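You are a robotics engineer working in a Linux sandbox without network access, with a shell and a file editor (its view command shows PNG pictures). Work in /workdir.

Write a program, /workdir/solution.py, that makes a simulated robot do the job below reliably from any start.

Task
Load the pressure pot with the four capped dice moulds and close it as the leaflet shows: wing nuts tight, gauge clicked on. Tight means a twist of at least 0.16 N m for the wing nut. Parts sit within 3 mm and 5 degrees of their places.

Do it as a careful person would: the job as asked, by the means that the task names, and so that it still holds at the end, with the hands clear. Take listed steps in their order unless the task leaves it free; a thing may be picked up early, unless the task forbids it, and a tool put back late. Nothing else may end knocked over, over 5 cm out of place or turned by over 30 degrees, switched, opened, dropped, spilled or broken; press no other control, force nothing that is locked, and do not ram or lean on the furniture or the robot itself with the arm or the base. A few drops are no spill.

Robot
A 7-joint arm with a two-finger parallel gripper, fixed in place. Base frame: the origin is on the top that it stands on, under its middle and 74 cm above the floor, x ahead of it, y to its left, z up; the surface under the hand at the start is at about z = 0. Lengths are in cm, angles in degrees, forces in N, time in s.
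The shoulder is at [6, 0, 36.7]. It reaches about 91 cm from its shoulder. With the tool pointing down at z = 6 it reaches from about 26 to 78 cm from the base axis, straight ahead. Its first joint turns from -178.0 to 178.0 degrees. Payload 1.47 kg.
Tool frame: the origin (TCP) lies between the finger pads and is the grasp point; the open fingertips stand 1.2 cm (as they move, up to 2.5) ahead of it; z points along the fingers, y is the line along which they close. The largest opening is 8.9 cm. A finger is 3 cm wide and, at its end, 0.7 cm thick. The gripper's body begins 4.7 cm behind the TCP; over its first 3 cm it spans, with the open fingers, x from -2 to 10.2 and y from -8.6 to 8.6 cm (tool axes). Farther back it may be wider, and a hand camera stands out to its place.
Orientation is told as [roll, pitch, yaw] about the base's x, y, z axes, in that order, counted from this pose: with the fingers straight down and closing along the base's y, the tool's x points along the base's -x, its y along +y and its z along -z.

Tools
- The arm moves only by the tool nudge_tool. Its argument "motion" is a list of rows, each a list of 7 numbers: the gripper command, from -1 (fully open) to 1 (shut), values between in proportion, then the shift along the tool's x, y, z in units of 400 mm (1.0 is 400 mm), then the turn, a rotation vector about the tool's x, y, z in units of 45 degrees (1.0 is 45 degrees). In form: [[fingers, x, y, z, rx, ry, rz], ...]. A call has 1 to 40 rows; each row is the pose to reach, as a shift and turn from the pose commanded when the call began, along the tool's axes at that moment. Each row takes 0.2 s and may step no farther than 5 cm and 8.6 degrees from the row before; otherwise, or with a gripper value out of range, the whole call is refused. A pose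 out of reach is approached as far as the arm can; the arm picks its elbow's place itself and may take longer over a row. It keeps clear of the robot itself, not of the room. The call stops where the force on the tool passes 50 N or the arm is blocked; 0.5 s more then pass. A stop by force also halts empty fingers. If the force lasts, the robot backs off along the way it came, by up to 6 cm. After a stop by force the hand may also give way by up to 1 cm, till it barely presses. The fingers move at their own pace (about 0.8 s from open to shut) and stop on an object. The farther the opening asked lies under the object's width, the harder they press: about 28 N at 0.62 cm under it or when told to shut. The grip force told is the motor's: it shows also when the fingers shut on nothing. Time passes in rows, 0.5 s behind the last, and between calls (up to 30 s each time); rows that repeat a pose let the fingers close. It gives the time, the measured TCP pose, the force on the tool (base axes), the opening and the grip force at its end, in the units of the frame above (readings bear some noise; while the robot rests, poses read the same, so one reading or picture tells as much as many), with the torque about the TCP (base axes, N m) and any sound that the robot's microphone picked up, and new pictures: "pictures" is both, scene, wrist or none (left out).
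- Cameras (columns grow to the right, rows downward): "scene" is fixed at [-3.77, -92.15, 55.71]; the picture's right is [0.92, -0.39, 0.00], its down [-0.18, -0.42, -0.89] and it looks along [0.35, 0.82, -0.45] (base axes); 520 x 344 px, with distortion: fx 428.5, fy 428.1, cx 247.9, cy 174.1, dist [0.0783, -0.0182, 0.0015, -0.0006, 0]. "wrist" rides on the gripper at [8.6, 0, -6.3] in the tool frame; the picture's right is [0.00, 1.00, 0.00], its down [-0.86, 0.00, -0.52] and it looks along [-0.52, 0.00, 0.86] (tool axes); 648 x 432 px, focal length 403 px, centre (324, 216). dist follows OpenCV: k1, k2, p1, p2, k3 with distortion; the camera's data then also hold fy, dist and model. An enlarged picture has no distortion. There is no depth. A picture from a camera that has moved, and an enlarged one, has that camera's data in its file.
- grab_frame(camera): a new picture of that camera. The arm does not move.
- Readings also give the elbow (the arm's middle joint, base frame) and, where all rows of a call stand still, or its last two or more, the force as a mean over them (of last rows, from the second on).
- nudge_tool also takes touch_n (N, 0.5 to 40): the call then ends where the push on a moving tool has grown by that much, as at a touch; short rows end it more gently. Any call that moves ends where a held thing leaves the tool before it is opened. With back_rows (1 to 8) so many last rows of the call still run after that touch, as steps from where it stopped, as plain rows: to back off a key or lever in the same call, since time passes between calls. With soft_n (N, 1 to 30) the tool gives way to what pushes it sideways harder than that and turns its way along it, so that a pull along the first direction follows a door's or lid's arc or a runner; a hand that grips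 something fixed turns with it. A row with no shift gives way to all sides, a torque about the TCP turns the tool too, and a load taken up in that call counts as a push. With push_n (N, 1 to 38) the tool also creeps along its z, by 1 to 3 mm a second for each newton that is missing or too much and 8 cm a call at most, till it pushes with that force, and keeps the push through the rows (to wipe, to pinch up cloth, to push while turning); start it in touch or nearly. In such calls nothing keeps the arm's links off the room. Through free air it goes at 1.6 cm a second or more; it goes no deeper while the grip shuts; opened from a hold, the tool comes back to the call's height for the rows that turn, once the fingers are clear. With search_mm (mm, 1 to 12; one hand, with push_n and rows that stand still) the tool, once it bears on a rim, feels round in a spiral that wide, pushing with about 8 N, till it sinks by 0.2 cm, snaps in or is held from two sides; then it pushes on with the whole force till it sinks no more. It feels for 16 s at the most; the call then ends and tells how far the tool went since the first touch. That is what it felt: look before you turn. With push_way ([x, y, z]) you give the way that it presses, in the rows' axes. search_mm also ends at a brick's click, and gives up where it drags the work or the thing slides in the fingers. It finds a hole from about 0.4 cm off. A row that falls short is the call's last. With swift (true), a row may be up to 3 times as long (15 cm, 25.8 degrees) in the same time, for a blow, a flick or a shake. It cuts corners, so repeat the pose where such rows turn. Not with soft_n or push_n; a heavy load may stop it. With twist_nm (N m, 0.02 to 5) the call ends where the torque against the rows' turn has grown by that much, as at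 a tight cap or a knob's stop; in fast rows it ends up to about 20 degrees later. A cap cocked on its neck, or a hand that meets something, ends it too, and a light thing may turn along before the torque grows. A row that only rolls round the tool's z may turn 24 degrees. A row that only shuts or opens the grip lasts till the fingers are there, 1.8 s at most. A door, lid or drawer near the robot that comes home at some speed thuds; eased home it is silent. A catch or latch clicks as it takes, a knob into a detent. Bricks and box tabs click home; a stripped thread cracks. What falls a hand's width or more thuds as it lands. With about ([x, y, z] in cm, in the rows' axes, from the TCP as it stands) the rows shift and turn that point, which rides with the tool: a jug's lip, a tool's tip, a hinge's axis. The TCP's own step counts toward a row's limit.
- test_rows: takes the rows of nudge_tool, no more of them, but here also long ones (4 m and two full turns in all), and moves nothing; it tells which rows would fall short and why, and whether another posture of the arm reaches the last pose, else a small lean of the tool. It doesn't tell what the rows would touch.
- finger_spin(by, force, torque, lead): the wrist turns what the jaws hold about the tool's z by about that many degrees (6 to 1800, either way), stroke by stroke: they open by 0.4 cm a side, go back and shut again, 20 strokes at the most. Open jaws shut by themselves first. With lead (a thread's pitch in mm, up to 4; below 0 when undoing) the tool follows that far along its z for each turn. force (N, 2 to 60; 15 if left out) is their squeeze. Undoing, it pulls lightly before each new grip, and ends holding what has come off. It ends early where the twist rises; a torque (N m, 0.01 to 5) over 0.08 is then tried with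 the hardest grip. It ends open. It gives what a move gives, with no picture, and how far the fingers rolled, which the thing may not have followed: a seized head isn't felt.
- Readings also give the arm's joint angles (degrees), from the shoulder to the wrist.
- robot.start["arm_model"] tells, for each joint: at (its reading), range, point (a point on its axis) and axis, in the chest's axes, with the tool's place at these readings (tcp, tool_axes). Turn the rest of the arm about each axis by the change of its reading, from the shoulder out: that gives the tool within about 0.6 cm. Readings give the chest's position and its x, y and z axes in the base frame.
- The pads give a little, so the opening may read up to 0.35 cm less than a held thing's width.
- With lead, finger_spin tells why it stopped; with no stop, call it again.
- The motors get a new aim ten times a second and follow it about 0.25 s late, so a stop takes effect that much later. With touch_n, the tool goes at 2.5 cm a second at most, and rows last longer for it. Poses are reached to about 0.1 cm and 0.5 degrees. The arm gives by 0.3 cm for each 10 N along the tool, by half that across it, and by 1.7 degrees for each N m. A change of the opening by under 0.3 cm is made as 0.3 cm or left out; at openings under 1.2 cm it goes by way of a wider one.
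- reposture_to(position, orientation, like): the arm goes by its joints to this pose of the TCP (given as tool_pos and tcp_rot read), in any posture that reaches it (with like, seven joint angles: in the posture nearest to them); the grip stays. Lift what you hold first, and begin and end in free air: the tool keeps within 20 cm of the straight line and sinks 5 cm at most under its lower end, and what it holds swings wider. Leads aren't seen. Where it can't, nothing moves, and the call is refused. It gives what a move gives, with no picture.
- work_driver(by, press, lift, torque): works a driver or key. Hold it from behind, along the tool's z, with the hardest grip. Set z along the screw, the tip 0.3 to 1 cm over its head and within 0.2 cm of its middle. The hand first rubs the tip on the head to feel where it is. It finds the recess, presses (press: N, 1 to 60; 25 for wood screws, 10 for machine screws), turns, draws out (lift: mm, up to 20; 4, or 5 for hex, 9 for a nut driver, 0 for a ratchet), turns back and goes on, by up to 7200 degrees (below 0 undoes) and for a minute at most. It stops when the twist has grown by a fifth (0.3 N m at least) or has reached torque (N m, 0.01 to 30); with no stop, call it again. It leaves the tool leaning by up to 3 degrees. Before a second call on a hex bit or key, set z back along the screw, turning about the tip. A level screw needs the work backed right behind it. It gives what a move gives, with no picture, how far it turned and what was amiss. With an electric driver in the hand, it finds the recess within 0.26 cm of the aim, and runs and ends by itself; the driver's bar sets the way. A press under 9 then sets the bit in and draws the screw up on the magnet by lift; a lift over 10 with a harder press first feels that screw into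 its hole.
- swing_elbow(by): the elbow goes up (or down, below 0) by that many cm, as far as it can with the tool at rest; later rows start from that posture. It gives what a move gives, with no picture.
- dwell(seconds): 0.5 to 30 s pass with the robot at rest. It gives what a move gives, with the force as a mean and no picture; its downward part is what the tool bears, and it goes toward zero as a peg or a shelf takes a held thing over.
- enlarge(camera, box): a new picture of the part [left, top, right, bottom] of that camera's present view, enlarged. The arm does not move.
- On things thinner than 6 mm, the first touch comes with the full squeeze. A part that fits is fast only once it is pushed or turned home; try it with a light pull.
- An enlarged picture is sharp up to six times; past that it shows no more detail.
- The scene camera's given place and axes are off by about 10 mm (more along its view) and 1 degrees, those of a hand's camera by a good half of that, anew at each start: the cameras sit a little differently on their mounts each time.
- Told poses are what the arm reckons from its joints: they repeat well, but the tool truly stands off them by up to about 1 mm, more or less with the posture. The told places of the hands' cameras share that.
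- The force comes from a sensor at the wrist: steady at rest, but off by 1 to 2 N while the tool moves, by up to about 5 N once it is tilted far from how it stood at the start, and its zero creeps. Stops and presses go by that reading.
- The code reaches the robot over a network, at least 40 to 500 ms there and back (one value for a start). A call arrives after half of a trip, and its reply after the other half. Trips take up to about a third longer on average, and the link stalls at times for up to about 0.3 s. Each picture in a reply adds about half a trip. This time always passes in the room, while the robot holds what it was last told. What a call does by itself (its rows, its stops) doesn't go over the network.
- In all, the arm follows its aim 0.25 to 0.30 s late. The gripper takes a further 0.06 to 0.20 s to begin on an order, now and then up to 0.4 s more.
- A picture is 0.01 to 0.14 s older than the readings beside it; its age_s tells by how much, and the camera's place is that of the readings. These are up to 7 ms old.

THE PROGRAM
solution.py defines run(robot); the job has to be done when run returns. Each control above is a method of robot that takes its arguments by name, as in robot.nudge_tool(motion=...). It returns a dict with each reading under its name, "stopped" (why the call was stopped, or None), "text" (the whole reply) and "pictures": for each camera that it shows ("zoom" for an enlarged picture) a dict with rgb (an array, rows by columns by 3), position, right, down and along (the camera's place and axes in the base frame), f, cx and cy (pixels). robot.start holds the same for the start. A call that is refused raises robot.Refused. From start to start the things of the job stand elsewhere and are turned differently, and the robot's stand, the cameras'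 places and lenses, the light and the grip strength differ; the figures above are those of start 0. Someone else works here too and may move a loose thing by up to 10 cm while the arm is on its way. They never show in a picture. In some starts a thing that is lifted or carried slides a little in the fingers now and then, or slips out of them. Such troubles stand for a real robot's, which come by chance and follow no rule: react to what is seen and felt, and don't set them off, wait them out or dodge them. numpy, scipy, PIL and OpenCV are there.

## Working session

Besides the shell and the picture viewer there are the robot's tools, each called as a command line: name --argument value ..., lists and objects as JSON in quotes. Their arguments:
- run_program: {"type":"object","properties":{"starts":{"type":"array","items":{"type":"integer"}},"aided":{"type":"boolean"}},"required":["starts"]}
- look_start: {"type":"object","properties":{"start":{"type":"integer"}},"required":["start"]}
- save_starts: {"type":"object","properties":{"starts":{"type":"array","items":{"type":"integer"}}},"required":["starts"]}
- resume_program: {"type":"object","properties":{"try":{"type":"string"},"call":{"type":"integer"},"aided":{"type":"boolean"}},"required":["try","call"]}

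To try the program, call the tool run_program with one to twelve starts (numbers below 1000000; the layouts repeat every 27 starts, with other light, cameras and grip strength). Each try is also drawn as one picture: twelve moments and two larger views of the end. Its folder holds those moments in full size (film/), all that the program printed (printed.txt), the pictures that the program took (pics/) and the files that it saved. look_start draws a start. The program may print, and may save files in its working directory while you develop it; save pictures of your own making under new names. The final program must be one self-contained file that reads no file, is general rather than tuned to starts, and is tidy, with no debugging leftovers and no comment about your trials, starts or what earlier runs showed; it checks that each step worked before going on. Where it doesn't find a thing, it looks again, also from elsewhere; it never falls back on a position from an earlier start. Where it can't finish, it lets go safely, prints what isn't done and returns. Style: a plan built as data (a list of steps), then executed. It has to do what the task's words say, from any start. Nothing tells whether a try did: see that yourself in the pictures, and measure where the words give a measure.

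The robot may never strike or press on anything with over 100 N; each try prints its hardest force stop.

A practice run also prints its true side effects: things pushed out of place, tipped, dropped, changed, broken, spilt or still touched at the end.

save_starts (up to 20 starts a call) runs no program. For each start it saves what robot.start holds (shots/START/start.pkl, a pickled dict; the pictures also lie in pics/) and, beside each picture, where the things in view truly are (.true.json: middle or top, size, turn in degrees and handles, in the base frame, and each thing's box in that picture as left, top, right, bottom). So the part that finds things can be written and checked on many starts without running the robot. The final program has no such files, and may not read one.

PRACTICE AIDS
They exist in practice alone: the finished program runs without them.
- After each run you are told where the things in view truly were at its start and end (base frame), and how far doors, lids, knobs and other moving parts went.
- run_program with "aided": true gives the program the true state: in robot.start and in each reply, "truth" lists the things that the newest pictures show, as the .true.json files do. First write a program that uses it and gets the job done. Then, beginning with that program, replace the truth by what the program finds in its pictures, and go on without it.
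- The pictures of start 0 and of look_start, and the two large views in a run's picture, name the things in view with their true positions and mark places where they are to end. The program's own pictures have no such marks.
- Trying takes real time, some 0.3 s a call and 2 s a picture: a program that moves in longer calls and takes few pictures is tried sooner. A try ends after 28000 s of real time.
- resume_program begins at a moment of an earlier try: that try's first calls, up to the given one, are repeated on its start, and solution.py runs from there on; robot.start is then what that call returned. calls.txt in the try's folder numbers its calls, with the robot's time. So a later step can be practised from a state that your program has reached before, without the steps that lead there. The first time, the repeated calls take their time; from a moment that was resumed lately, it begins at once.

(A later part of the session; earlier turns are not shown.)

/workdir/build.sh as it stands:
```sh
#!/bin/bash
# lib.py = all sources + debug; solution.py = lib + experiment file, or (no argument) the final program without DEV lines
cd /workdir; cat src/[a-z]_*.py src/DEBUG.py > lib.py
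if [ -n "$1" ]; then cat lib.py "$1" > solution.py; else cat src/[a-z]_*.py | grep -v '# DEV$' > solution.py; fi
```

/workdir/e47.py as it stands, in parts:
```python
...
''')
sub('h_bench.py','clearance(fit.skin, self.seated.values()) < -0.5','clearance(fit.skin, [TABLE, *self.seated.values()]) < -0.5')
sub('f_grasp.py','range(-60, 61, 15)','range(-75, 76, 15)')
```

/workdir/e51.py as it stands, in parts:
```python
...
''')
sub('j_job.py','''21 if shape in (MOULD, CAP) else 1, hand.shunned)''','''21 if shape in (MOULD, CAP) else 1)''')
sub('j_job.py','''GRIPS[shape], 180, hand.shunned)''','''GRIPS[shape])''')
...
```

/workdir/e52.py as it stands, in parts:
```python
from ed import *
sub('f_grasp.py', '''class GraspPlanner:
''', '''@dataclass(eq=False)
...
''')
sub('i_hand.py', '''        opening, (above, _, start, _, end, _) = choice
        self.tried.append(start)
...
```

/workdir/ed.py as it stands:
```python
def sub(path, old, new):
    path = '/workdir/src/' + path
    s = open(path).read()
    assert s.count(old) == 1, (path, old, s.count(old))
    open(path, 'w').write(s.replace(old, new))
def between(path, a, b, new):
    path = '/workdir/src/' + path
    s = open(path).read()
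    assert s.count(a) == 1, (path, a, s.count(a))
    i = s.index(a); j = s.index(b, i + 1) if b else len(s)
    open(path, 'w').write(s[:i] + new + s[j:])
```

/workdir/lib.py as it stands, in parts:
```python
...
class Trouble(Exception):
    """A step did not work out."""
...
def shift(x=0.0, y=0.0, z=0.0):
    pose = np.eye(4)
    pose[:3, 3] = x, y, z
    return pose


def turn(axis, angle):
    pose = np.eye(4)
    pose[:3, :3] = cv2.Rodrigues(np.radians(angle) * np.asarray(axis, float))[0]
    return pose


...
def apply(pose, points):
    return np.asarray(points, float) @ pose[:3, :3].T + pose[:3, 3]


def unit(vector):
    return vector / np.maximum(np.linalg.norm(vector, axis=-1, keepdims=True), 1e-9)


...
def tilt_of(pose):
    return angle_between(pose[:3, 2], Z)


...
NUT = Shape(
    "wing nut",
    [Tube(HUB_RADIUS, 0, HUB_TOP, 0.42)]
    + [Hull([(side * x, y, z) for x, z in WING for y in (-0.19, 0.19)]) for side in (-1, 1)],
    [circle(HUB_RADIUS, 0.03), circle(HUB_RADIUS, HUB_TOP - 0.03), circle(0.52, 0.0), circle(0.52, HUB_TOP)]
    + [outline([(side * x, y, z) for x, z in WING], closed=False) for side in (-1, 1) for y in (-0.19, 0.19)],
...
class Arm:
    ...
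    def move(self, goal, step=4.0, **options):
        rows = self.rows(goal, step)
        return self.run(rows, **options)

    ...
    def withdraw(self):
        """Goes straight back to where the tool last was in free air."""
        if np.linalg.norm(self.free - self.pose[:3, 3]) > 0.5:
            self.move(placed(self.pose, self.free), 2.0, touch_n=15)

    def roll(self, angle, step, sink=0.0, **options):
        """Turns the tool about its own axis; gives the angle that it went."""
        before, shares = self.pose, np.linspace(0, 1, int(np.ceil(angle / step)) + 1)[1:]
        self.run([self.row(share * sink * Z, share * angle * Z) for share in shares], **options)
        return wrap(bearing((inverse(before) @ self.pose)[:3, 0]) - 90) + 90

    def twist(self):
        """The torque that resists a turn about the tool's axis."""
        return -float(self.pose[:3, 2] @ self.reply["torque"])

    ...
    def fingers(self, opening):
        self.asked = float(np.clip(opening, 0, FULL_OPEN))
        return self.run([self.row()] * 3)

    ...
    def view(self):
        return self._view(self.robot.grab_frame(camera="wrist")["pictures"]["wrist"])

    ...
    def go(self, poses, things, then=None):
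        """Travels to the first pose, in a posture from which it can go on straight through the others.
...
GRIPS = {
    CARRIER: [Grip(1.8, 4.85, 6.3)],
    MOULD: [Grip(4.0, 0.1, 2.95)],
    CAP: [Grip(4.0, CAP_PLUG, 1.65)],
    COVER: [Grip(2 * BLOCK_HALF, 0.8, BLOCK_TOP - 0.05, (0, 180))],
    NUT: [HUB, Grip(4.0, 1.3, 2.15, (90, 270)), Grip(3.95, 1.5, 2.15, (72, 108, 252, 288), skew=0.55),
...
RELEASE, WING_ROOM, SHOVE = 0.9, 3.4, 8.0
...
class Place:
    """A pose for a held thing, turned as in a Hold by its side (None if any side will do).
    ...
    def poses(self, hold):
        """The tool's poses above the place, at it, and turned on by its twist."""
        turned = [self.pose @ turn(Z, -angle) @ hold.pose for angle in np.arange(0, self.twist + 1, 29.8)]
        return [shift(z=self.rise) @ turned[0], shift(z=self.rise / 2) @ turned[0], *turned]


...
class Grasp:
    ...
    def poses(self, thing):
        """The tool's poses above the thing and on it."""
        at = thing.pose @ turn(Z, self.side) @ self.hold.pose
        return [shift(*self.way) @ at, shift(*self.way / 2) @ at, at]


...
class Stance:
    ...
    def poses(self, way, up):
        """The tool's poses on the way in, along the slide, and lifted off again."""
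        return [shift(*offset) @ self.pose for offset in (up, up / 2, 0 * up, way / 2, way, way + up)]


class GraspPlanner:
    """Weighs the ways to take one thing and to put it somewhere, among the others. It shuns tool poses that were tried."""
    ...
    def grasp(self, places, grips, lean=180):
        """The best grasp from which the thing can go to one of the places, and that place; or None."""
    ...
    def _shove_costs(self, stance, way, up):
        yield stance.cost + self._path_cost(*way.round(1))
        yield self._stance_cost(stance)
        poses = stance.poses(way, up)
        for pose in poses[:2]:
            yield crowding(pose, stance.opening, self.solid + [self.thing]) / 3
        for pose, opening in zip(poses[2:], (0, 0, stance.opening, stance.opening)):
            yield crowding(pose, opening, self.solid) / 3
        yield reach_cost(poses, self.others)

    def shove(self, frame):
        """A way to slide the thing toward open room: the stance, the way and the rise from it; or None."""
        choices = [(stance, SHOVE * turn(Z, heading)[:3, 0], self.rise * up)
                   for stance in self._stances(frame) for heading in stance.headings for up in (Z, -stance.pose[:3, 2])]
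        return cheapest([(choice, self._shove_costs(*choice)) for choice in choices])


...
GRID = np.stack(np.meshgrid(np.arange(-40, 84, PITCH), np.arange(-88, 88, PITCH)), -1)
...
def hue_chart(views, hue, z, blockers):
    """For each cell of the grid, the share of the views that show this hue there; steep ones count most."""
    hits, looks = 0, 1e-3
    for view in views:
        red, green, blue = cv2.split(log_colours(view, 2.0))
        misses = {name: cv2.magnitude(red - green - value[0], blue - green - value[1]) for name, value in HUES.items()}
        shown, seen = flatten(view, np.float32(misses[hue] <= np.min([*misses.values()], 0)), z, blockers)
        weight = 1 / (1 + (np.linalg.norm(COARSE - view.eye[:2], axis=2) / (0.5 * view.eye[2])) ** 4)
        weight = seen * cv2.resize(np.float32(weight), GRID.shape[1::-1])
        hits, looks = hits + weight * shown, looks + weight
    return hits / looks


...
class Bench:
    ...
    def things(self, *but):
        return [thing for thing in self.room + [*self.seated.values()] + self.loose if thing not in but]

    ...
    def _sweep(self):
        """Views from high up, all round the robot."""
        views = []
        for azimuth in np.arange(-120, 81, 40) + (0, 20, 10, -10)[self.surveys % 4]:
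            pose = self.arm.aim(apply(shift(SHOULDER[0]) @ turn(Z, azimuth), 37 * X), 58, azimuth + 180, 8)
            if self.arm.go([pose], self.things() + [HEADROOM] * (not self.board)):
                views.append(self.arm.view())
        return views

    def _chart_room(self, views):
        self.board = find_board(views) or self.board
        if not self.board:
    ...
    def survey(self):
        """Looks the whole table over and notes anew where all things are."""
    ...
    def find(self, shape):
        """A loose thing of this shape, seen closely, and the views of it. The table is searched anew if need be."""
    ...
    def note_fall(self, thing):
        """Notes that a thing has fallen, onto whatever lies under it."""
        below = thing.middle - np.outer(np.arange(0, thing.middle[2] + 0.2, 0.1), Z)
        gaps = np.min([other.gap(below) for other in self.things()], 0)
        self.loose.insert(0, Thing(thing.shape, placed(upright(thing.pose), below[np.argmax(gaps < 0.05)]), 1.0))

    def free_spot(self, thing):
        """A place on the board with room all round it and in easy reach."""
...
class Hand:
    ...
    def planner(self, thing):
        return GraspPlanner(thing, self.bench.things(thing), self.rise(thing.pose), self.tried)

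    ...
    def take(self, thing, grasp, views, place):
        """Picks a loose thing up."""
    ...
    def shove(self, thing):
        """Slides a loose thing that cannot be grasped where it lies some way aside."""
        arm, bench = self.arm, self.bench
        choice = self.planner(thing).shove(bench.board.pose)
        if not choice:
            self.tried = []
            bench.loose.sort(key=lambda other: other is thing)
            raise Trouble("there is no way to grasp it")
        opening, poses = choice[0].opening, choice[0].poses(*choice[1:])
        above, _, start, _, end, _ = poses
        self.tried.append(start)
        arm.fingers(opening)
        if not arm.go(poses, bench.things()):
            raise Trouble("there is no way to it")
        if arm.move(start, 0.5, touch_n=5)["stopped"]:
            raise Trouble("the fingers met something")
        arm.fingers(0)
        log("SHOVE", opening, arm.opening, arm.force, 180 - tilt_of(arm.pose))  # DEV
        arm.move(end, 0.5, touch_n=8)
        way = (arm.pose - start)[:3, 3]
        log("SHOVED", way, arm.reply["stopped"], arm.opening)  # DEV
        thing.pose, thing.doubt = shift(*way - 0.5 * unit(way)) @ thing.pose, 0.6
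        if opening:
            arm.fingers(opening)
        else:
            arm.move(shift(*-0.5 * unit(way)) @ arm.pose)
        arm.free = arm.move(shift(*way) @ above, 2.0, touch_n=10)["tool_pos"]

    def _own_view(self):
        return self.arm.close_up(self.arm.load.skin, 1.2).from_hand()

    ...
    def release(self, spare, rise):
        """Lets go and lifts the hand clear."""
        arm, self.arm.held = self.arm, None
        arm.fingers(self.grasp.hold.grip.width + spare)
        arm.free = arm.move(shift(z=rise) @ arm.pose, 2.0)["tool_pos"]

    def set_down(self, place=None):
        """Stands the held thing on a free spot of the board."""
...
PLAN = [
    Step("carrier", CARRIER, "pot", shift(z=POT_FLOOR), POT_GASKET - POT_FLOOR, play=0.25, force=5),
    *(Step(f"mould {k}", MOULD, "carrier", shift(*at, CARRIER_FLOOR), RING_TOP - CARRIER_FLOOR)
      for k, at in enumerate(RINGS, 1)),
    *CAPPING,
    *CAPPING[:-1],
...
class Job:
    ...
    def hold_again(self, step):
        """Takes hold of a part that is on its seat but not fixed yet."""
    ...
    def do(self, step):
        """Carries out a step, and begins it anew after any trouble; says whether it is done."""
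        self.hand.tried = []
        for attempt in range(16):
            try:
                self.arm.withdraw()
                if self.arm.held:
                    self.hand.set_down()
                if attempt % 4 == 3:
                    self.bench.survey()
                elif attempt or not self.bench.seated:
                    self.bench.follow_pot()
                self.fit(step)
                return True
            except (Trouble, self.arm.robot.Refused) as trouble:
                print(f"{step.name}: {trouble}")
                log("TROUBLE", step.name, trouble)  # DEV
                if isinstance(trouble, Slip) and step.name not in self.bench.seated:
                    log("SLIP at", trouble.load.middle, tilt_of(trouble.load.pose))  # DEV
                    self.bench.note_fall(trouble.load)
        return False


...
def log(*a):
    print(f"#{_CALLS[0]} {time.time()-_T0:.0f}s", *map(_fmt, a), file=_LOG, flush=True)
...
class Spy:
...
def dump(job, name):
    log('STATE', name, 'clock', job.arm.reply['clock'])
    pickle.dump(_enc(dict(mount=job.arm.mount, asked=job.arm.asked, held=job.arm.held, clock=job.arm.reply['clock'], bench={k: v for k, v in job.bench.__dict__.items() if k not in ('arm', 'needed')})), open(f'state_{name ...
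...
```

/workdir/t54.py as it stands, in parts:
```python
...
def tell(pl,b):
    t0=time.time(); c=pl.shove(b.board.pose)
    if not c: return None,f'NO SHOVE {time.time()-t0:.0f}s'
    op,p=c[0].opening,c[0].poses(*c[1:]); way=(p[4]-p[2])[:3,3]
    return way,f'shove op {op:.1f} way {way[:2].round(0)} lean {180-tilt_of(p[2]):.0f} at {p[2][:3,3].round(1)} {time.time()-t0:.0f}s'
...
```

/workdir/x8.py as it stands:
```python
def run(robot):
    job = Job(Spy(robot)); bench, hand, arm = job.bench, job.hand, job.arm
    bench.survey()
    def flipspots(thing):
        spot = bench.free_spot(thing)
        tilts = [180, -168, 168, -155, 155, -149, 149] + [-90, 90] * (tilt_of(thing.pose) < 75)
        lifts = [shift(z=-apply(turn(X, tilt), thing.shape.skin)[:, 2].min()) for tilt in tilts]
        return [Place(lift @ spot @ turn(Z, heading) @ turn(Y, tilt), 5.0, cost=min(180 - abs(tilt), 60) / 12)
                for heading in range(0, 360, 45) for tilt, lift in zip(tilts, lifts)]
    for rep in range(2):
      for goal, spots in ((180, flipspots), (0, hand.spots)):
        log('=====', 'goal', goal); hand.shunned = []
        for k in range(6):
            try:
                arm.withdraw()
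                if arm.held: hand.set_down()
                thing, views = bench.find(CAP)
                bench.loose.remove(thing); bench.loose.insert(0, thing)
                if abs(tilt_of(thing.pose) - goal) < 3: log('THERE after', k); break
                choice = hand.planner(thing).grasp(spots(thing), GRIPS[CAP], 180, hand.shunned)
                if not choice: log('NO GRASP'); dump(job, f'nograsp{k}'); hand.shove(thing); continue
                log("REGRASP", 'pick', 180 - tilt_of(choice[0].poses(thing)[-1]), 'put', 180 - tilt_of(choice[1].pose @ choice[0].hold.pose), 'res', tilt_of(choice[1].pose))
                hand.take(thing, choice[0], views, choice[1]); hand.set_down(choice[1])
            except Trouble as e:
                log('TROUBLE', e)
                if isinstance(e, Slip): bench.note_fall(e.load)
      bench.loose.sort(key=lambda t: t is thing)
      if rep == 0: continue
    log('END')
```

```bash
cd /workdir && cat > x10.py <<'EOF'

def run(robot):
    job = Job(Spy(robot)); bench, hand, arm = job.bench, job.hand, job.arm
    bench.survey()
    stances = GraspPlanner._stances
    def only(lean, drag, high):
        def some(self, frame):
            for s in stances(self, frame):
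                up = (s.cost - (180 - tilt_of(s.pose)) / 45) / 2
                if abs(180 - tilt_of(s.pose) - lean) < 2 and bool(s.opening) == drag and (up > 1) == high: yield s
        GraspPlanner._stances = some
    def flat(thing):
        spot = bench.free_spot(thing)
        lift = shift(z=-apply(turn(X, 90), thing.shape.skin)[:, 2].min())
        return [Place(lift @ spot @ turn(Z, heading) @ turn(Y, tilt), 5.0) for heading in range(0, 360, 45) for tilt in (-90, 90)]
    for what in ((0, True, False), (60, True, False), 'flat', (0, True, True), (60, True, False), (0, True, False), (15, False, False)):
        log('=====', what); hand.tried = []
        try:
            arm.withdraw()
            if arm.held: hand.set_down()
            thing, views = bench.find(NUT)
            bench.loose.remove(thing); bench.loose.insert(0, thing)
            if what == 'flat':
                choice = hand.planner(thing).grasp(flat(thing), GRIPS[NUT])
                if not choice: log('NO GRASP'); continue
                hand.take(thing, choice[0], views, choice[1]); hand.set_down(choice[1])
            else:
                only(*what); hand.shove(thing); log('expected', thing.middle)
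        except Trouble as e:
            log('TROUBLE', e)
            if isinstance(e, Slip): bench.note_fall(e.load)
    bench.find(NUT)
    log('END')
EOF
./build.sh x10.py
```

```text
(no output)
```

run_program --starts '[15,8]' --aided true

```text
start 15: the program ran to its end; ended at 420 s after 210 calls; force stops 0; side effects: none; picture: runs/036_start15/film.png
truly, at the start (base frame, cm): mould carrier middle [22.5, 11.0, 4.2], turned -90.0 degrees; mould cap middle [33.6, 28.6, 1.9], turned -1.0 degrees; mould cap middle [37.5, 22.1, 1.9], turned 90.0 degrees; dice mould middle [28.2, 26.2, 2.5], turned -86.0 degrees; mould cap middle [45.8, 35.0, 1.4], turned -77.0 degrees; dice mould middle [36.1, 35.7, 2.0], turned 99.0 degrees; pot cover middle [43.3, -47.5, 3.5], turned 90.0 degrees; wing nut middle [10.2, -29.8, 0.7], turned 98.0 degrees; wing nut middle [24.5, -25.3, 2.1], turned -96.0 degrees; wing nut middle [10.8, -22.6, 0.8], turned -85.0 degrees; wing nut middle [13.6, -50.9, 2.1], turned -144.0 degrees; pressure gauge middle [32.3, -25.2, 2.9], turned 157.0 degrees; pot leaflet middle [59.1, -9.6, 13.3], turned -89.0 degrees; pressure pot middle [26.5, -10.0, 6.0], turned -90.0 degrees; blue carrying board middle [30.0, -10.0, 0.5], turned -90.0 degrees
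truly, at the end (base frame, cm): mould carrier middle [22.5, 11.0, 4.2], turned -90.0 degrees; mould cap middle [33.6, 28.6, 1.9], turned -1.0 degrees; mould cap middle [37.5, 22.1, 1.9], turned 90.0 degrees; dice mould middle [28.2, 26.2, 2.5], turned -86.0 degrees; mould cap middle [45.8, 35.0, 1.4], turned -77.0 degrees; dice mould middle [36.1, 35.7, 2.0], turned 99.0 degrees; pot cover middle [43.3, -47.5, 3.5], turned 90.0 degrees; wing nut middle [10.2, -29.8, 0.7], turned 98.0 degrees; wing nut middle [10.8, -22.6, 0.8], turned -85.0 degrees; wing nut middle [15.2, -49.5, 2.1], turned -21.0 degrees; pressure gauge middle [32.3, -25.2, 2.9], turned 157.0 degrees; pressure pot middle [26.5, -10.0, 6.0], turned -90.0 degrees; blue carrying board middle [30.0, -10.0, 0.5], turned -90.0 degrees

start 8: the program ran to its end; ended at 423 s after 213 calls; force stops 0; side effects: none; picture: runs/036_start8/film.png
truly, at the start (base frame, cm): mould carrier middle [37.8, 6.0, 4.2], turned -135.0 degrees; mould cap middle [63.8, 14.7, 1.1], turned -77.0 degrees; dice mould middle [42.9, 16.7, 2.5], turned 45.0 degrees; mould cap middle [56.3, 3.2, 1.9], turned 45.0 degrees; dice mould middle [53.4, 16.6, 2.5], turned 45.0 degrees; mould cap middle [64.6, -0.8, 1.9], turned 23.0 degrees; dice mould middle [48.2, 11.4, 2.5], turned 45.0 degrees; mould cap middle [44.1, -6.4, 1.9], turned 170.0 degrees; pot cover middle [11.9, -34.1, 3.5], turned 135.0 degrees; wing nut middle [-6.7, -22.2, 1.1], turned -44.0 degrees; wing nut middle [-13.6, -27.7, 1.1], turned -127.0 degrees; wing nut middle [0.2, -22.1, 2.1], turned 5.0 degrees; wing nut middle [-7.6, -36.2, 2.1], turned -144.0 degrees; pressure gauge middle [37.2, -22.8, 2.9], turned 112.0 degrees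; pressure pot middle [25.8, -11.7, 6.0], turned -135.0 degrees; pot leaflet middle [47.5, -36.1, 13.3], turned -134.0 degrees
truly, at the end (base frame, cm): mould carrier middle [37.8, 6.0, 4.2], turned -135.0 degrees; mould cap middle [63.8, 14.7, 1.1], turned -77.0 degrees; dice mould middle [42.9, 16.7, 2.5], turned 45.0 degrees; mould cap middle [56.3, 3.2, 1.9], turned 45.0 degrees; dice mould middle [53.4, 16.6, 2.5], turned 45.0 degrees; mould cap middle [64.6, -0.8, 1.9], turned 23.0 degrees; dice mould middle [48.2, 11.4, 2.5], turned 45.0 degrees; pot cover middle [11.9, -34.1, 3.5], turned 135.0 degrees; wing nut middle [-6.7, -22.2, 1.1], turned -44.0 degrees; wing nut middle [-13.6, -27.7, 1.1], turned -127.0 degrees; wing nut middle [36.3, -27.8, 2.1], turned 53.0 degrees; wing nut middle [-7.6, -36.2, 2.1], turned -144.0 degrees; pressure pot middle [25.8, -11.7, 6.0], turned -135.0 degrees; blue carrying board middle [28.3, -14.1, 0.5], turned -135.0 degrees
```

```bash
cd /workdir && for s in 15 8; do echo "--- $s"; grep -E "=====|inspect|SHOVE|expected|TROUBLE|STOPPED|SHORT|NO GRASP|SOUND" runs/036_start$s/log.txt | cut -c1-190; done
```

```text
--- 15
#61 104s ===== (0, True, False)
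#70 133s inspect wing nut 2 [13.62 -50.86 2.10] tilt 0.00 score 0.66 | err [0.02 0.04 -0.00] tilt 0 yawerr 1.67
#76 142s SHOVE 4.77 1.59 [-0.15 0.11 0.23] 0.20
#77 147s SHOVED [7.95 -0.02 0.03] None 1.59
#79 151s expected [21.08 -50.88 2.13]
#79 151s ===== (60, True, False)
#86 159s inspect wing nut 2 [21.64 -51.18 2.10] tilt 0.00 score 0.65 | err [-0.06 0.02 -0.00] tilt 0 yawerr 0.36
#96 177s SHOVE 4.96 4.00 [-0.34 -0.18 0.46] 59.80
#97 181s SHOVED [0.06 7.99 -0.01] None 4.00
#99 186s expected [21.70 -43.69 2.09]
#99 186s ===== flat
#106 196s inspect wing nut 2 [21.77 -43.13 2.10] tilt 0.00 score 0.75 | err [0.07 0.07 0.00] tilt 0 yawerr -0.58
#133 251s ===== (0, True, True)
#141 265s inspect wing nut 2 [23.32 -42.85 2.10] tilt 0.00 score 0.60 | err [0.02 0.05 -0.00] tilt 0 yawerr 1.11
#149 283s SHOVE 2.58 0.41 [-0.30 0.17 -0.21] 0.10
#150 290s SHOVED [-7.95 0.08 0.02] None 0.41
#152 295s expected [15.87 -42.78 2.11]
#152 295s ===== (60, True, False)
#159 305s inspect wing nut 2 [15.37 -42.77 2.10] tilt 0.00 score 0.73 | err [-0.03 0.03 -0.00] tilt 0 yawerr -0.48
#168 329s SHOVE 2.57 1.59 [-0.30 0.07 -0.03] 59.80
#169 337s SHOVED [7.91 -0.10 0.01] None 1.59
#171 342s expected [22.78 -42.87 2.11]
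#171 342s ===== (0, True, False)
#178 353s inspect wing nut 2 [23.30 -42.83 2.10] tilt 0.00 score 0.74 | err [-0.00 0.07 -0.00] tilt 0 yawerr 0.29
#184 364s SHOVE 4.94 4.00 [-0.55 0.74 1.39] 0.14
#185 371s SHOVED [-7.88 -0.06 0.05] None 4.00
#187 375s expected [15.91 -42.89 2.15]
#187 375s ===== (15, False, False)
#194 386s inspect wing nut 2 [15.31 -42.86 2.10] tilt 0.00 score 0.77 | err [0.01 0.04 -0.00] tilt 0 yawerr 0.05
#200 398s SHOVE 0.00 0.00 [-0.31 0.08 -0.24] 14.90
#201 403s SHOVED [-0.02 -7.95 -0.08] None 0.00
#203 406s expected [15.30 -50.31 2.02]
#210 416s inspect wing nut 2 [15.17 -49.40 2.10] tilt 0.00 score 0.72 | err [-0.03 0.10 -0.00] tilt 0 yawerr 0.47
--- 8
#60 109s ===== (0, True, False)
#68 131s inspect wing nut 2 [0.20 -22.12 2.10] tilt 0.00 score 0.78 | err [0.00 -0.02 -0.00] tilt 0 yawerr -0.40
#74 141s SHOVE 4.22 1.59 [0.39 0.49 0.89] 0.10
#75 143s SHOVED [-0.08 -0.26 0.00] stopped in row 3: the force on the tool changed by as much as was asked; the commanded pose now lies on the row's line, as far along as the tool got 1.59
#77 146s expected [0.27 -21.90 2.10]
#77 146s ===== (60, True, False)
#87 166s inspect wing nut 2 [0.29 -22.52 2.10] tilt 0.00 score 0.74 | err [-0.01 -0.02 -0.00] tilt 0 yawerr 0.07
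#96 183s SHOVE 4.16 1.59 [0.24 0.04 1.36] 60.00
#97 189s SHOVED [-2.11 -7.74 0.01] None 1.59
#99 192s expected [-1.68 -29.78 2.11]
#99 192s ===== flat
#106 203s inspect wing nut 2 [-1.82 -30.05 2.10] tilt 0.00 score 0.74 | err [-0.02 0.05 -0.00] tilt 0 yawerr -0.06
#134 270s ===== (0, True, True)
#142 285s inspect wing nut 2 [29.74 -28.07 2.10] tilt 0.00 score 0.79 | err [0.04 0.03 -0.00] tilt 0 yawerr -1.01
#150 300s SHOVE 4.95 4.00 [0.20 -0.13 0.10] 0.32
#151 306s SHOVED [-5.64 -5.58 0.05] None 4.00
#153 310s expected [24.46 -33.30 2.14]
#153 310s ===== (60, True, False)
#162 327s inspect wing nut 2 [24.07 -33.68 2.10] tilt 0.00 score 0.71 | err [-0.03 0.02 -0.00] tilt 0 yawerr 0.01
#170 347s SHOVE 2.58 1.68 [0.49 -0.25 0.02] 60.40
#171 353s SHOVED [5.63 5.67 -0.00] None 1.68
#173 357s expected [29.36 -28.37 2.10]
#173 357s ===== (0, True, False)
#182 374s inspect wing nut 2 [29.69 -28.09 2.10] tilt 0.00 score 0.71 | err [-0.01 0.01 -0.00] tilt 0 yawerr 0.26
#189 388s SHOVE 4.57 0.00 [0.26 -0.19 0.09] 0.10
#190 391s SHOVED [-5.67 -5.77 0.00] None 0.00
#192 395s expected [24.37 -33.50 2.10]
#192 395s ===== (15, False, False)
#199 408s inspect wing nut 2 [20.70 -34.54 7.47] tilt 55.49 score 0.31 | err [-15.60 -6.74 5.37] tilt 0 yawerr -7.07
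#206 426s inspect wing nut 2 [-6.67 -22.17 1.10] tilt 0.00 score 0.80 | err [0.03 0.03 -0.00] tilt 0 yawerr 0.16
#206 427s TROUBLE there is no way to grasp it
#213 439s inspect wing nut 2 [-7.67 -36.14 2.10] tilt 0.00 score 0.69 | err [-0.07 0.06 -0.00] tilt 0 yawerr 0.15
```

```bash
cd /workdir && cat x9.py; cat src/d_fit.py
```

```text
_run, _do = run, Job.do
def _logged(job, step):
    log('=====', step.name)
    ok = _do(job, step)
    import os; name = step.name.replace(' ', ''); dump(job, name + 'b' * os.path.exists(f'state_{name}.pkl'))
    if ok and step.shape is GAUGE and job.bench.pot.pose[1, 3] > 5:
        for nut in PLAN[-5:-3]:
            log('EXPERIMENT', nut.name)
            try:
                job.hand.shunned = []; job.hold_again(nut); arm = job.arm; zero = arm.twist(); a = 0
                for k in range(12):
                    a += arm.roll(1.5, 0.75); log('retest', a, arm.twist() - zero, arm.opening)
                    if arm.twist() - zero > 0.3: break
            except Trouble as e: log('TROUBLE', e)
            job.hand.release(WING_ROOM, 5)
    return ok
Job.do = _logged
def run(robot):
    _run(Spy(robot))
    import resource; log('END cpu', time.process_time(), 'MB', resource.getrusage(resource.RUSAGE_SELF).ru_maxrss // 1024)

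# ---------------------------------------------------------------- fitting shapes to pictures

SLIDE = 36


class View:
    """A picture from the wrist camera. The mount is the camera's true pose within its told pose."""

    def __init__(self, picture, hand, mount):
        self.rgb = np.ascontiguousarray(picture["rgb"])
        self.told = np.eye(4)
        self.told[:3] = np.transpose([picture[key] for key in ("right", "down", "along", "position")])
        self.told[:3, :3] = Rotation.from_matrix(self.told[:3, :3]).as_matrix()
        self.focal, self.centre = picture["f"], np.array([picture["cx"], picture["cy"]]) - 0.5
        self.size = np.array(self.rgb.shape[1::-1])
        self.hand, self.mount = hand, mount
        self._maps = {}

    @property
    def camera(self):
        return self.told @ self.mount

    @property
    def eye(self):
        return self.camera[:3, 3]

    def from_hand(self):
        """The same view, told in the tool frame."""
        view = copy.copy(self)
        view.told, view.hand = inverse(self.hand.pose) @ self.told, replace(self.hand, pose=np.eye(4))
        return view

    def project(self, points):
        local = apply(inverse(self.camera), points)
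        return self.centre + self.focal * local[..., :2] / np.maximum(local[..., 2:], 1e-3)

    def ray(self, pixels):
        flat = (np.asarray(pixels, float) - self.centre) / self.focal
        return np.concatenate([flat, np.ones_like(flat[..., :1])], -1) @ self.camera[:3, :3].T

    def at_height(self, pixels, z):
        ray = self.ray(pixels)
        return self.eye + ray * (z - self.eye[2]) / np.minimum(ray[..., 2:], -1e-3)

    def scale(self, point):
        """Pixels per cm at a point."""
        return self.focal / max(apply(inverse(self.camera), point)[2], 1.0)

    def within(self, pixels, margin=3):
        return ((pixels > margin) & (pixels < self.size - 1 - margin)).all(-1)

    @cached_property
    def slopes(self):
        """The colour gradients along the columns and rows, in sixteenths of the picture's grain."""
        smooth = cv2.GaussianBlur(np.sqrt(self.rgb.astype(np.float32) + 16), (0, 0), 1.0)
        slopes = [cv2.Sobel(smooth, cv2.CV_32F, *order) for order in ((1, 0), (0, 1))]
        grain = np.median(np.linalg.norm(slopes[0][::3, ::3], axis=2)) + 0.12
        return [np.rint(16 / grain * slope).astype(np.int16) for slope in slopes]

    def edge_maps(self, shrink):
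        """For each of eight directions, how much (up to 255) each pixel of a shrunk picture looks like an edge across it."""
        if shrink not in self._maps:
            gx, gy = (cv2.GaussianBlur(slope.astype(np.float32), (0, 0), 0.7) / 13 for slope in self.slopes)
            xx, xy, yy = (np.einsum("ijk,ijk->ij", *pair) for pair in ((gx, gx), (gx, gy), (gy, gy)))
            strength, direction = np.hypot(xx - yy, 2 * xy), np.arctan2(2 * xy, xx - yy)
            reach, maps = np.ones((shrink | 1, shrink | 1), np.uint8), []
            for k in range(8):
                match = 255 * strength / (strength + 16) * np.maximum(np.cos(direction - k * np.pi / 4), 0) ** 2
                maps.append(cv2.GaussianBlur(cv2.dilate(match.astype(np.uint8), reach), (0, 0), 0.4 * shrink)[::shrink, ::shrink])
            self._maps[shrink] = np.pad(maps, ((0, 0), (SLIDE, SLIDE + 1), (SLIDE, SLIDE + 1)))
        return self._maps[shrink]

    def edges(self, thing, blockers):
        """The thing's edge points that show: their places, their pixels, and the normals and tints there."""
        points, ways, tints = thing.shape.edges(apply(inverse(thing.pose), self.eye))
        points, ways = apply(thing.pose, points), ways @ thing.pose[:3, :3].T
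        pixels = self.project(points)
        keep = self.within(pixels)
        for other in blockers:
            if other is not thing and keep.any() and self._in_line(other, thing):
                keep[keep] = ~other.hides(points[keep], self.eye)
        along = unit(self.project(points + 0.01 * ways) - pixels)
        return points[keep], pixels[keep], along[keep, ::-1] * (1, -1), tints[keep]

    def _in_line(self, other, thing):
        line = thing.middle - self.eye
        nearest = self.eye + line * np.clip((other.middle - self.eye) @ line / (line @ line), 0, 1)
        return np.linalg.norm(other.middle - nearest) < other.shape.radius + thing.shape.radius

    def seek(self, pixels, normals, tints, reach):
        """How far along each normal the best edge lies, and how clear it is."""
        offsets = np.linspace(-reach, reach, 2 * int(np.ceil(min(reach, 9) * 2)) + 1)
        tangents = normals[:, ::-1] * (-1, 1)
        across, along = 0, 0
        for aside in (-1.5, 0, 1.5):
            grid = ((pixels + aside * tangents)[:, None] + offsets[:, None] * normals[:, None]).astype(np.float32)
            gx, gy = (cv2.remap(slope, grid, None, cv2.INTER_LINEAR) / 16 for slope in self.slopes)
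            across = across + (gx * normals[:, :1, None] + gy * normals[:, 1:, None]) / 3
            along = along + (gx * tangents[:, :1, None] + gy * tangents[:, 1:, None]) / 3
        strength = np.linalg.norm(across, axis=2)
        pure = np.maximum(strength - 1.2 * np.linalg.norm(along, axis=2), 0)
        clear = pure ** 2 / (pure ** 2 + 6) * ((across * tints[:, None]).sum(2) >= 0)
        peak = np.zeros(strength.shape, bool)
        peak[:, 1:-1] = (strength[:, 1:-1] >= strength[:, :-2]) & (strength[:, 1:-1] > strength[:, 2:])
        merit = peak * clear * strength ** 0.25 * np.exp(-(offsets / reach) ** 2)
        rows, best = np.arange(len(pixels)), merit.argmax(1).clip(1, len(offsets) - 2)
        before, top, after = (strength[rows, best + k] for k in (-1, 0, 1))
        part = (0.5 * (after - before) / np.maximum(2 * top - before - after, 1e-6)).clip(-0.5, 0.5)
        return offsets[best] + part * (offsets[1] - offsets[0]), (clear * peak)[rows, best]

    def sweep(self, pixels, normals, scale, span):
        """Slides an outline over the picture, up to span cm: how well it fits at best, and by what shift."""
        shrink = max(1, int(round(0.09 * scale)))
        pad = min(int(np.ceil(span * scale / shrink)), SLIDE)
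        windows = sliding_window_view(self.edge_maps(shrink), (2 * pad + 1,) * 2, (1, 2))
        cells = np.round(pixels / shrink).astype(int) + SLIDE - pad
        bins = np.round(np.arctan2(normals[:, 1], normals[:, 0]) * 8 / np.pi).astype(int) % 8
        fits = windows[bins, cells[:, 1], cells[:, 0]].sum(0, np.int32) / (255 * len(pixels))
        row, column = np.unravel_index(fits.argmax(), fits.shape)
        return float(fits[row, column]), shrink * (np.array([column, row]) - pad)


FREE = (3, 3, 3, 40, 40, 40)
STANDING = (3, 3, 0.005, 0.01, 0.01, 40)
FINE = (0.25, 0.18, 0.12, 0.08, 0.06, 0.06)


def refine(thing, views, blockers=(), leeway=FREE, reaches=FINE, mount=False):
    """Pulls the thing's pose (and the camera's mount, if asked) onto the edges in the views.

    The leeway says how far it may shift along and turn about the base's axes. Each reach is one round; in the
    long ones the outline slides as a whole. Sets the thing's score: the share of its edges that were found.
    """
    stiffness = 1 / np.r_[leeway[:3], np.radians(leeway[3:]), np.array([0.6] * 3 + [0.012] * 3) * (mount or 1e-6)] ** 2
    moved, thing.score = np.zeros(12), 0.0
    for reach in reaches:
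        rows, misses, weights, found, total = [], [], [], 0.0, 0
        for view in views:
            points, pixels, normals, tints = view.edges(thing, [*blockers, view.hand])
            if len(points) < 10:
                continue
            scale = view.scale(thing.middle)
            if reach > 0.45:
                fit, slide = view.sweep(pixels, normals, scale, reach)
                offsets, clear = normals @ slide, np.full(len(points), fit)
                found += clear.sum()
            else:
                offsets, clear = view.seek(pixels, normals, tints, max(reach * scale, 2.5))
                found += (clear * np.exp(-(offsets / max(1.5, 0.05 * scale)) ** 2)).sum()
            local = apply(inverse(view.camera), points)
            pull = np.c_[normals, -(normals * local[:, :2]).sum(1) / local[:, 2]] * view.focal / local[:, 2:] / scale
            push = pull @ view.camera[:3, :3].T
            rows.append(np.c_[push, np.cross(points - thing.middle, push), -pull, -np.cross(local, pull)])
            misses.append(offsets / scale)
            weights.append(clear / (0.03 + 0.5 / scale) ** 2 / max(1, len(points) / 60))
            total += len(points)
        if not rows:
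            break
        rows, misses, weights = np.vstack(rows), np.concatenate(misses), np.concatenate(weights)
        if reach > 0.45:
            rows[:, 3:6], weights = 0, weights / 100
        step = np.zeros(12)
        for _ in range(4):
            trust = weights / (1 + ((misses - rows @ step) / (0.4 * reach)) ** 2)
            step = np.linalg.solve(rows.T @ (rows * trust[:, None]) + np.diag(stiffness),
                                   rows.T @ (trust * misses) - stiffness * moved)
        moved += step
        middle = thing.middle
        thing.pose = shift(*middle + step[:3]) @ turn(step[3:6], np.degrees(1)) @ shift(*-middle) @ thing.pose
        if mount:
            views[0].mount[:] = views[0].mount @ placed(turn(step[9:], np.degrees(1)), step[6:9])
        thing.score = found / total
    return thing


def locate(shape, views, middle, attitudes, blockers=(), span=1.0, leeway=FREE, tries=3):
    """The best fit of a shape whose middle is near a point and whose attitude is near one of those given."""
    things = [Thing(shape, placed(attitude, middle - attitude[:3, :3] @ shape.middle)) for attitude in attitudes]
    for thing in things:
        refine(thing, views, blockers if len(things) < 40 else [], leeway, [span])
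    things.sort(key=lambda thing: -thing.score)
    return max((refine(thing, views, blockers, leeway) for thing in things[:tries]), key=lambda thing: thing.score)


@lru_cache
def attitudes(shape, tilts):
    """Attitudes with these tilts, close enough together for a fit to find any between them."""
    step = {NUT: 20, POT: 6, COVER: 10, CARRIER: 15, GAUGE: 360}.get(shape, 30)
    spins = range(0, int(shape.period), step) if shape.period else [0]
    return [turn(Z, heading) @ turn(Y, tilt) @ turn(Z, spin) for tilt in tilts for spin in spins
            for heading in np.linspace(0, 360, max(1, int(360 / min(step, 30) * np.sin(np.radians(tilt)))), endpoint=False)]
```

```bash
cd /workdir && cat > e53.py <<'EOF'
from ed import *
sub('f_grasp.py', '''        """The tool's poses on the way in, along the slide, and lifted off again."""
        return [shift(*offset) @ self.pose for offset in (up, up / 2, 0 * up, way / 2, way, way + up)]
''', '''        """The tool's poses on the way in, along the slide, and lifted off again. A dragged thing is eased off the ground."""
        ease = 0.2 * bool(self.opening) * Z
        return [shift(*offset) @ self.pose for offset in (up, up / 2, 0 * up, ease, ease + way / 2, ease + way, way, way + up)]
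''')
sub('f_grasp.py', '''zip(poses[2:], (0, 0, stance.opening, stance.opening)):''', '''zip(poses[2:], [0] * 4 + [stance.opening] * 2):''')
between('i_hand.py', '        opening, poses = choice[0].opening', '    def _own_view(self):', '''        opening, poses = choice[0].opening, choice[0].poses(*choice[1:])
        above, _, start, eased, _, end, *_ = poses
        self.tried.append(start)
        arm.fingers(opening)
        if not arm.go(poses, bench.things()):
            raise Trouble("there is no way to it")
        if arm.move(start, 0.5, touch_n=5)["stopped"]:
            raise Trouble("the fingers met something")
        arm.fingers(0)
        log("SHOVE", opening, arm.opening, arm.force, 180 - tilt_of(arm.pose))  # DEV
        arm.move(eased)
        arm.move(end, 0.5, touch_n=8)
        way = (arm.pose - start)[:3, 3] * (1, 1, 0)
        log("SHOVED", way, arm.reply["stopped"], arm.opening)  # DEV
        thing.pose, thing.doubt = shift(*way) @ thing.pose, 0.6
        arm.move(shift(*way - 0.5 * (not opening) * unit(way)) @ start)
        arm.fingers(opening)
        arm.free = arm.move(shift(*way) @ above, 2.0, touch_n=10)["tool_pos"]

''')
sub('i_hand.py', 'thing.pose, thing.doubt = shift(*way) @ thing.pose, 0.6\n        arm.move(shift(*way - 0.5 * (not opening) * unit(way)) @ start)',
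 'back = 0 if opening else unit(way)\n        thing.pose, thing.doubt = shift(*way - back) @ thing.pose, 0.6\n        arm.move(shift(*way - back) @ start)')
sub('g_find.py', '    hits, looks = 0, 1e-3\n', '    hits, looks = np.zeros(GRID.shape[:2], np.float32), 1e-3\n')
sub('h_bench.py', '''                views.append(self.arm.view())
        return views
''', '''                views.append(self.arm.view())
        if not views:
            raise Trouble("there is no way to look over the table")
        return views
''')
sub('j_job.py', '''            except (Trouble, self.arm.robot.Refused) as trouble:
                print(f"{step.name}: {trouble}")
''', '''            except Exception as trouble:
                print(f"{step.name}: {trouble}")
                isinstance(trouble, Trouble) or log("EXCEPTION", __import__("traceback").format_exc())  # DEV
''')
EOF
python e53.py && cat > x9.py <<'EOF'

_run, _do = run, Job.do
def _logged(job, step):
    log('=====', step.name)
    ok = _do(job, step)
    import os; name = step.name.replace(' ', ''); dump(job, name + 'b' * os.path.exists(f'state_{name}.pkl'))
    if ok and step is PLAN[-2] and int(job.arm.reply['clock']) % 3 == 0:
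        for nut in PLAN[-5:-2]:
            log('EXPERIMENT', nut.name)
            try:
                job.hand.tried = []; job.hold_again(nut); arm = job.arm; zero = arm.twist(); a = 0
                for k in range(12):
                    a += arm.roll(1.5, 0.75); log('retest', a, arm.twist() - zero, arm.opening)
                    if arm.twist() - zero > 0.3: break
                job.hand.release(WING_ROOM, 5)
            except Trouble as e:
                log('TROUBLE', e); job.arm.withdraw()
    return ok
Job.do = _logged
def run(robot):
    _run(Spy(robot))
    import resource; log('END cpu', time.process_time(), 'MB', resource.getrusage(resource.RUSAGE_SELF).ru_maxrss // 1024)
EOF
./build.sh x9.py && sed -i 's/way=(p\[4\]-p\[2\])/way=(p[6]-p[2])/' t54.py && timeout 300 python t54.py; python -m pyflakes lib.py 2>/dev/null | head; sed -n '/def shove(self, thing)/,/_own_view/p' src/i_hand.py
```

```text
032_start8 [ -3.9 -13.4   1.1] 0 False shove op 4.2 way [-6. -6.] lean 60 at [ -3.9 -14.6   2.9] 7s
032_start8 [ -7.  -12.    1.1] 0 False NO SHOVE 11s
035_start42 [ 11.67 -18.74   0.84] 90 False shove op 4.3 way [-4. -7.] lean 0 at [ 11.3 -19.6   3.8] 6s
035_start42 [ 10.9  -22.6    0.84] 90 False shove op 0.0 way [-0. -8.] lean 15 at [ 10.9 -19.1   3.2] 4s
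035_start53 [19.49  1.9   1.73] 121 False shove op 4.8 way [ 7. -4.] lean 0 at [20.3  1.4  3.8] 4s
035_start53 [16.6   6.15  2.1 ] 0 True shove op 4.9 way [ 7. -4.] lean 15 at [16.1  6.2  4.2] 4s
    def shove(self, thing):
        """Slides a loose thing that cannot be grasped where it lies some way aside."""
        arm, bench = self.arm, self.bench
        choice = self.planner(thing).shove(bench.board.pose)
        if not choice:
            self.tried = []
            bench.loose.sort(key=lambda other: other is thing)
            raise Trouble("there is no way to grasp it")
        opening, poses = choice[0].opening, choice[0].poses(*choice[1:])
        above, _, start, eased, _, end, *_ = poses
        self.tried.append(start)
        arm.fingers(opening)
        if not arm.go(poses, bench.things()):
            raise Trouble("there is no way to it")
        if arm.move(start, 0.5, touch_n=5)["stopped"]:
            raise Trouble("the fingers met something")
        arm.fingers(0)
        log("SHOVE", opening, arm.opening, arm.force, 180 - tilt_of(arm.pose))  # DEV
        arm.move(eased)
        arm.move(end, 0.5, touch_n=8)
        way = (arm.pose - start)[:3, 3] * (1, 1, 0)
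        log("SHOVED", way, arm.reply["stopped"], arm.opening)  # DEV
        back = 0 if opening else unit(way)
        thing.pose, thing.doubt = shift(*way - back) @ thing.pose, 0.6
        arm.move(shift(*way - back) @ start)
        arm.fingers(opening)
        arm.free = arm.move(shift(*way) @ above, 2.0, touch_n=10)["tool_pos"]

    def _own_view(self):
```

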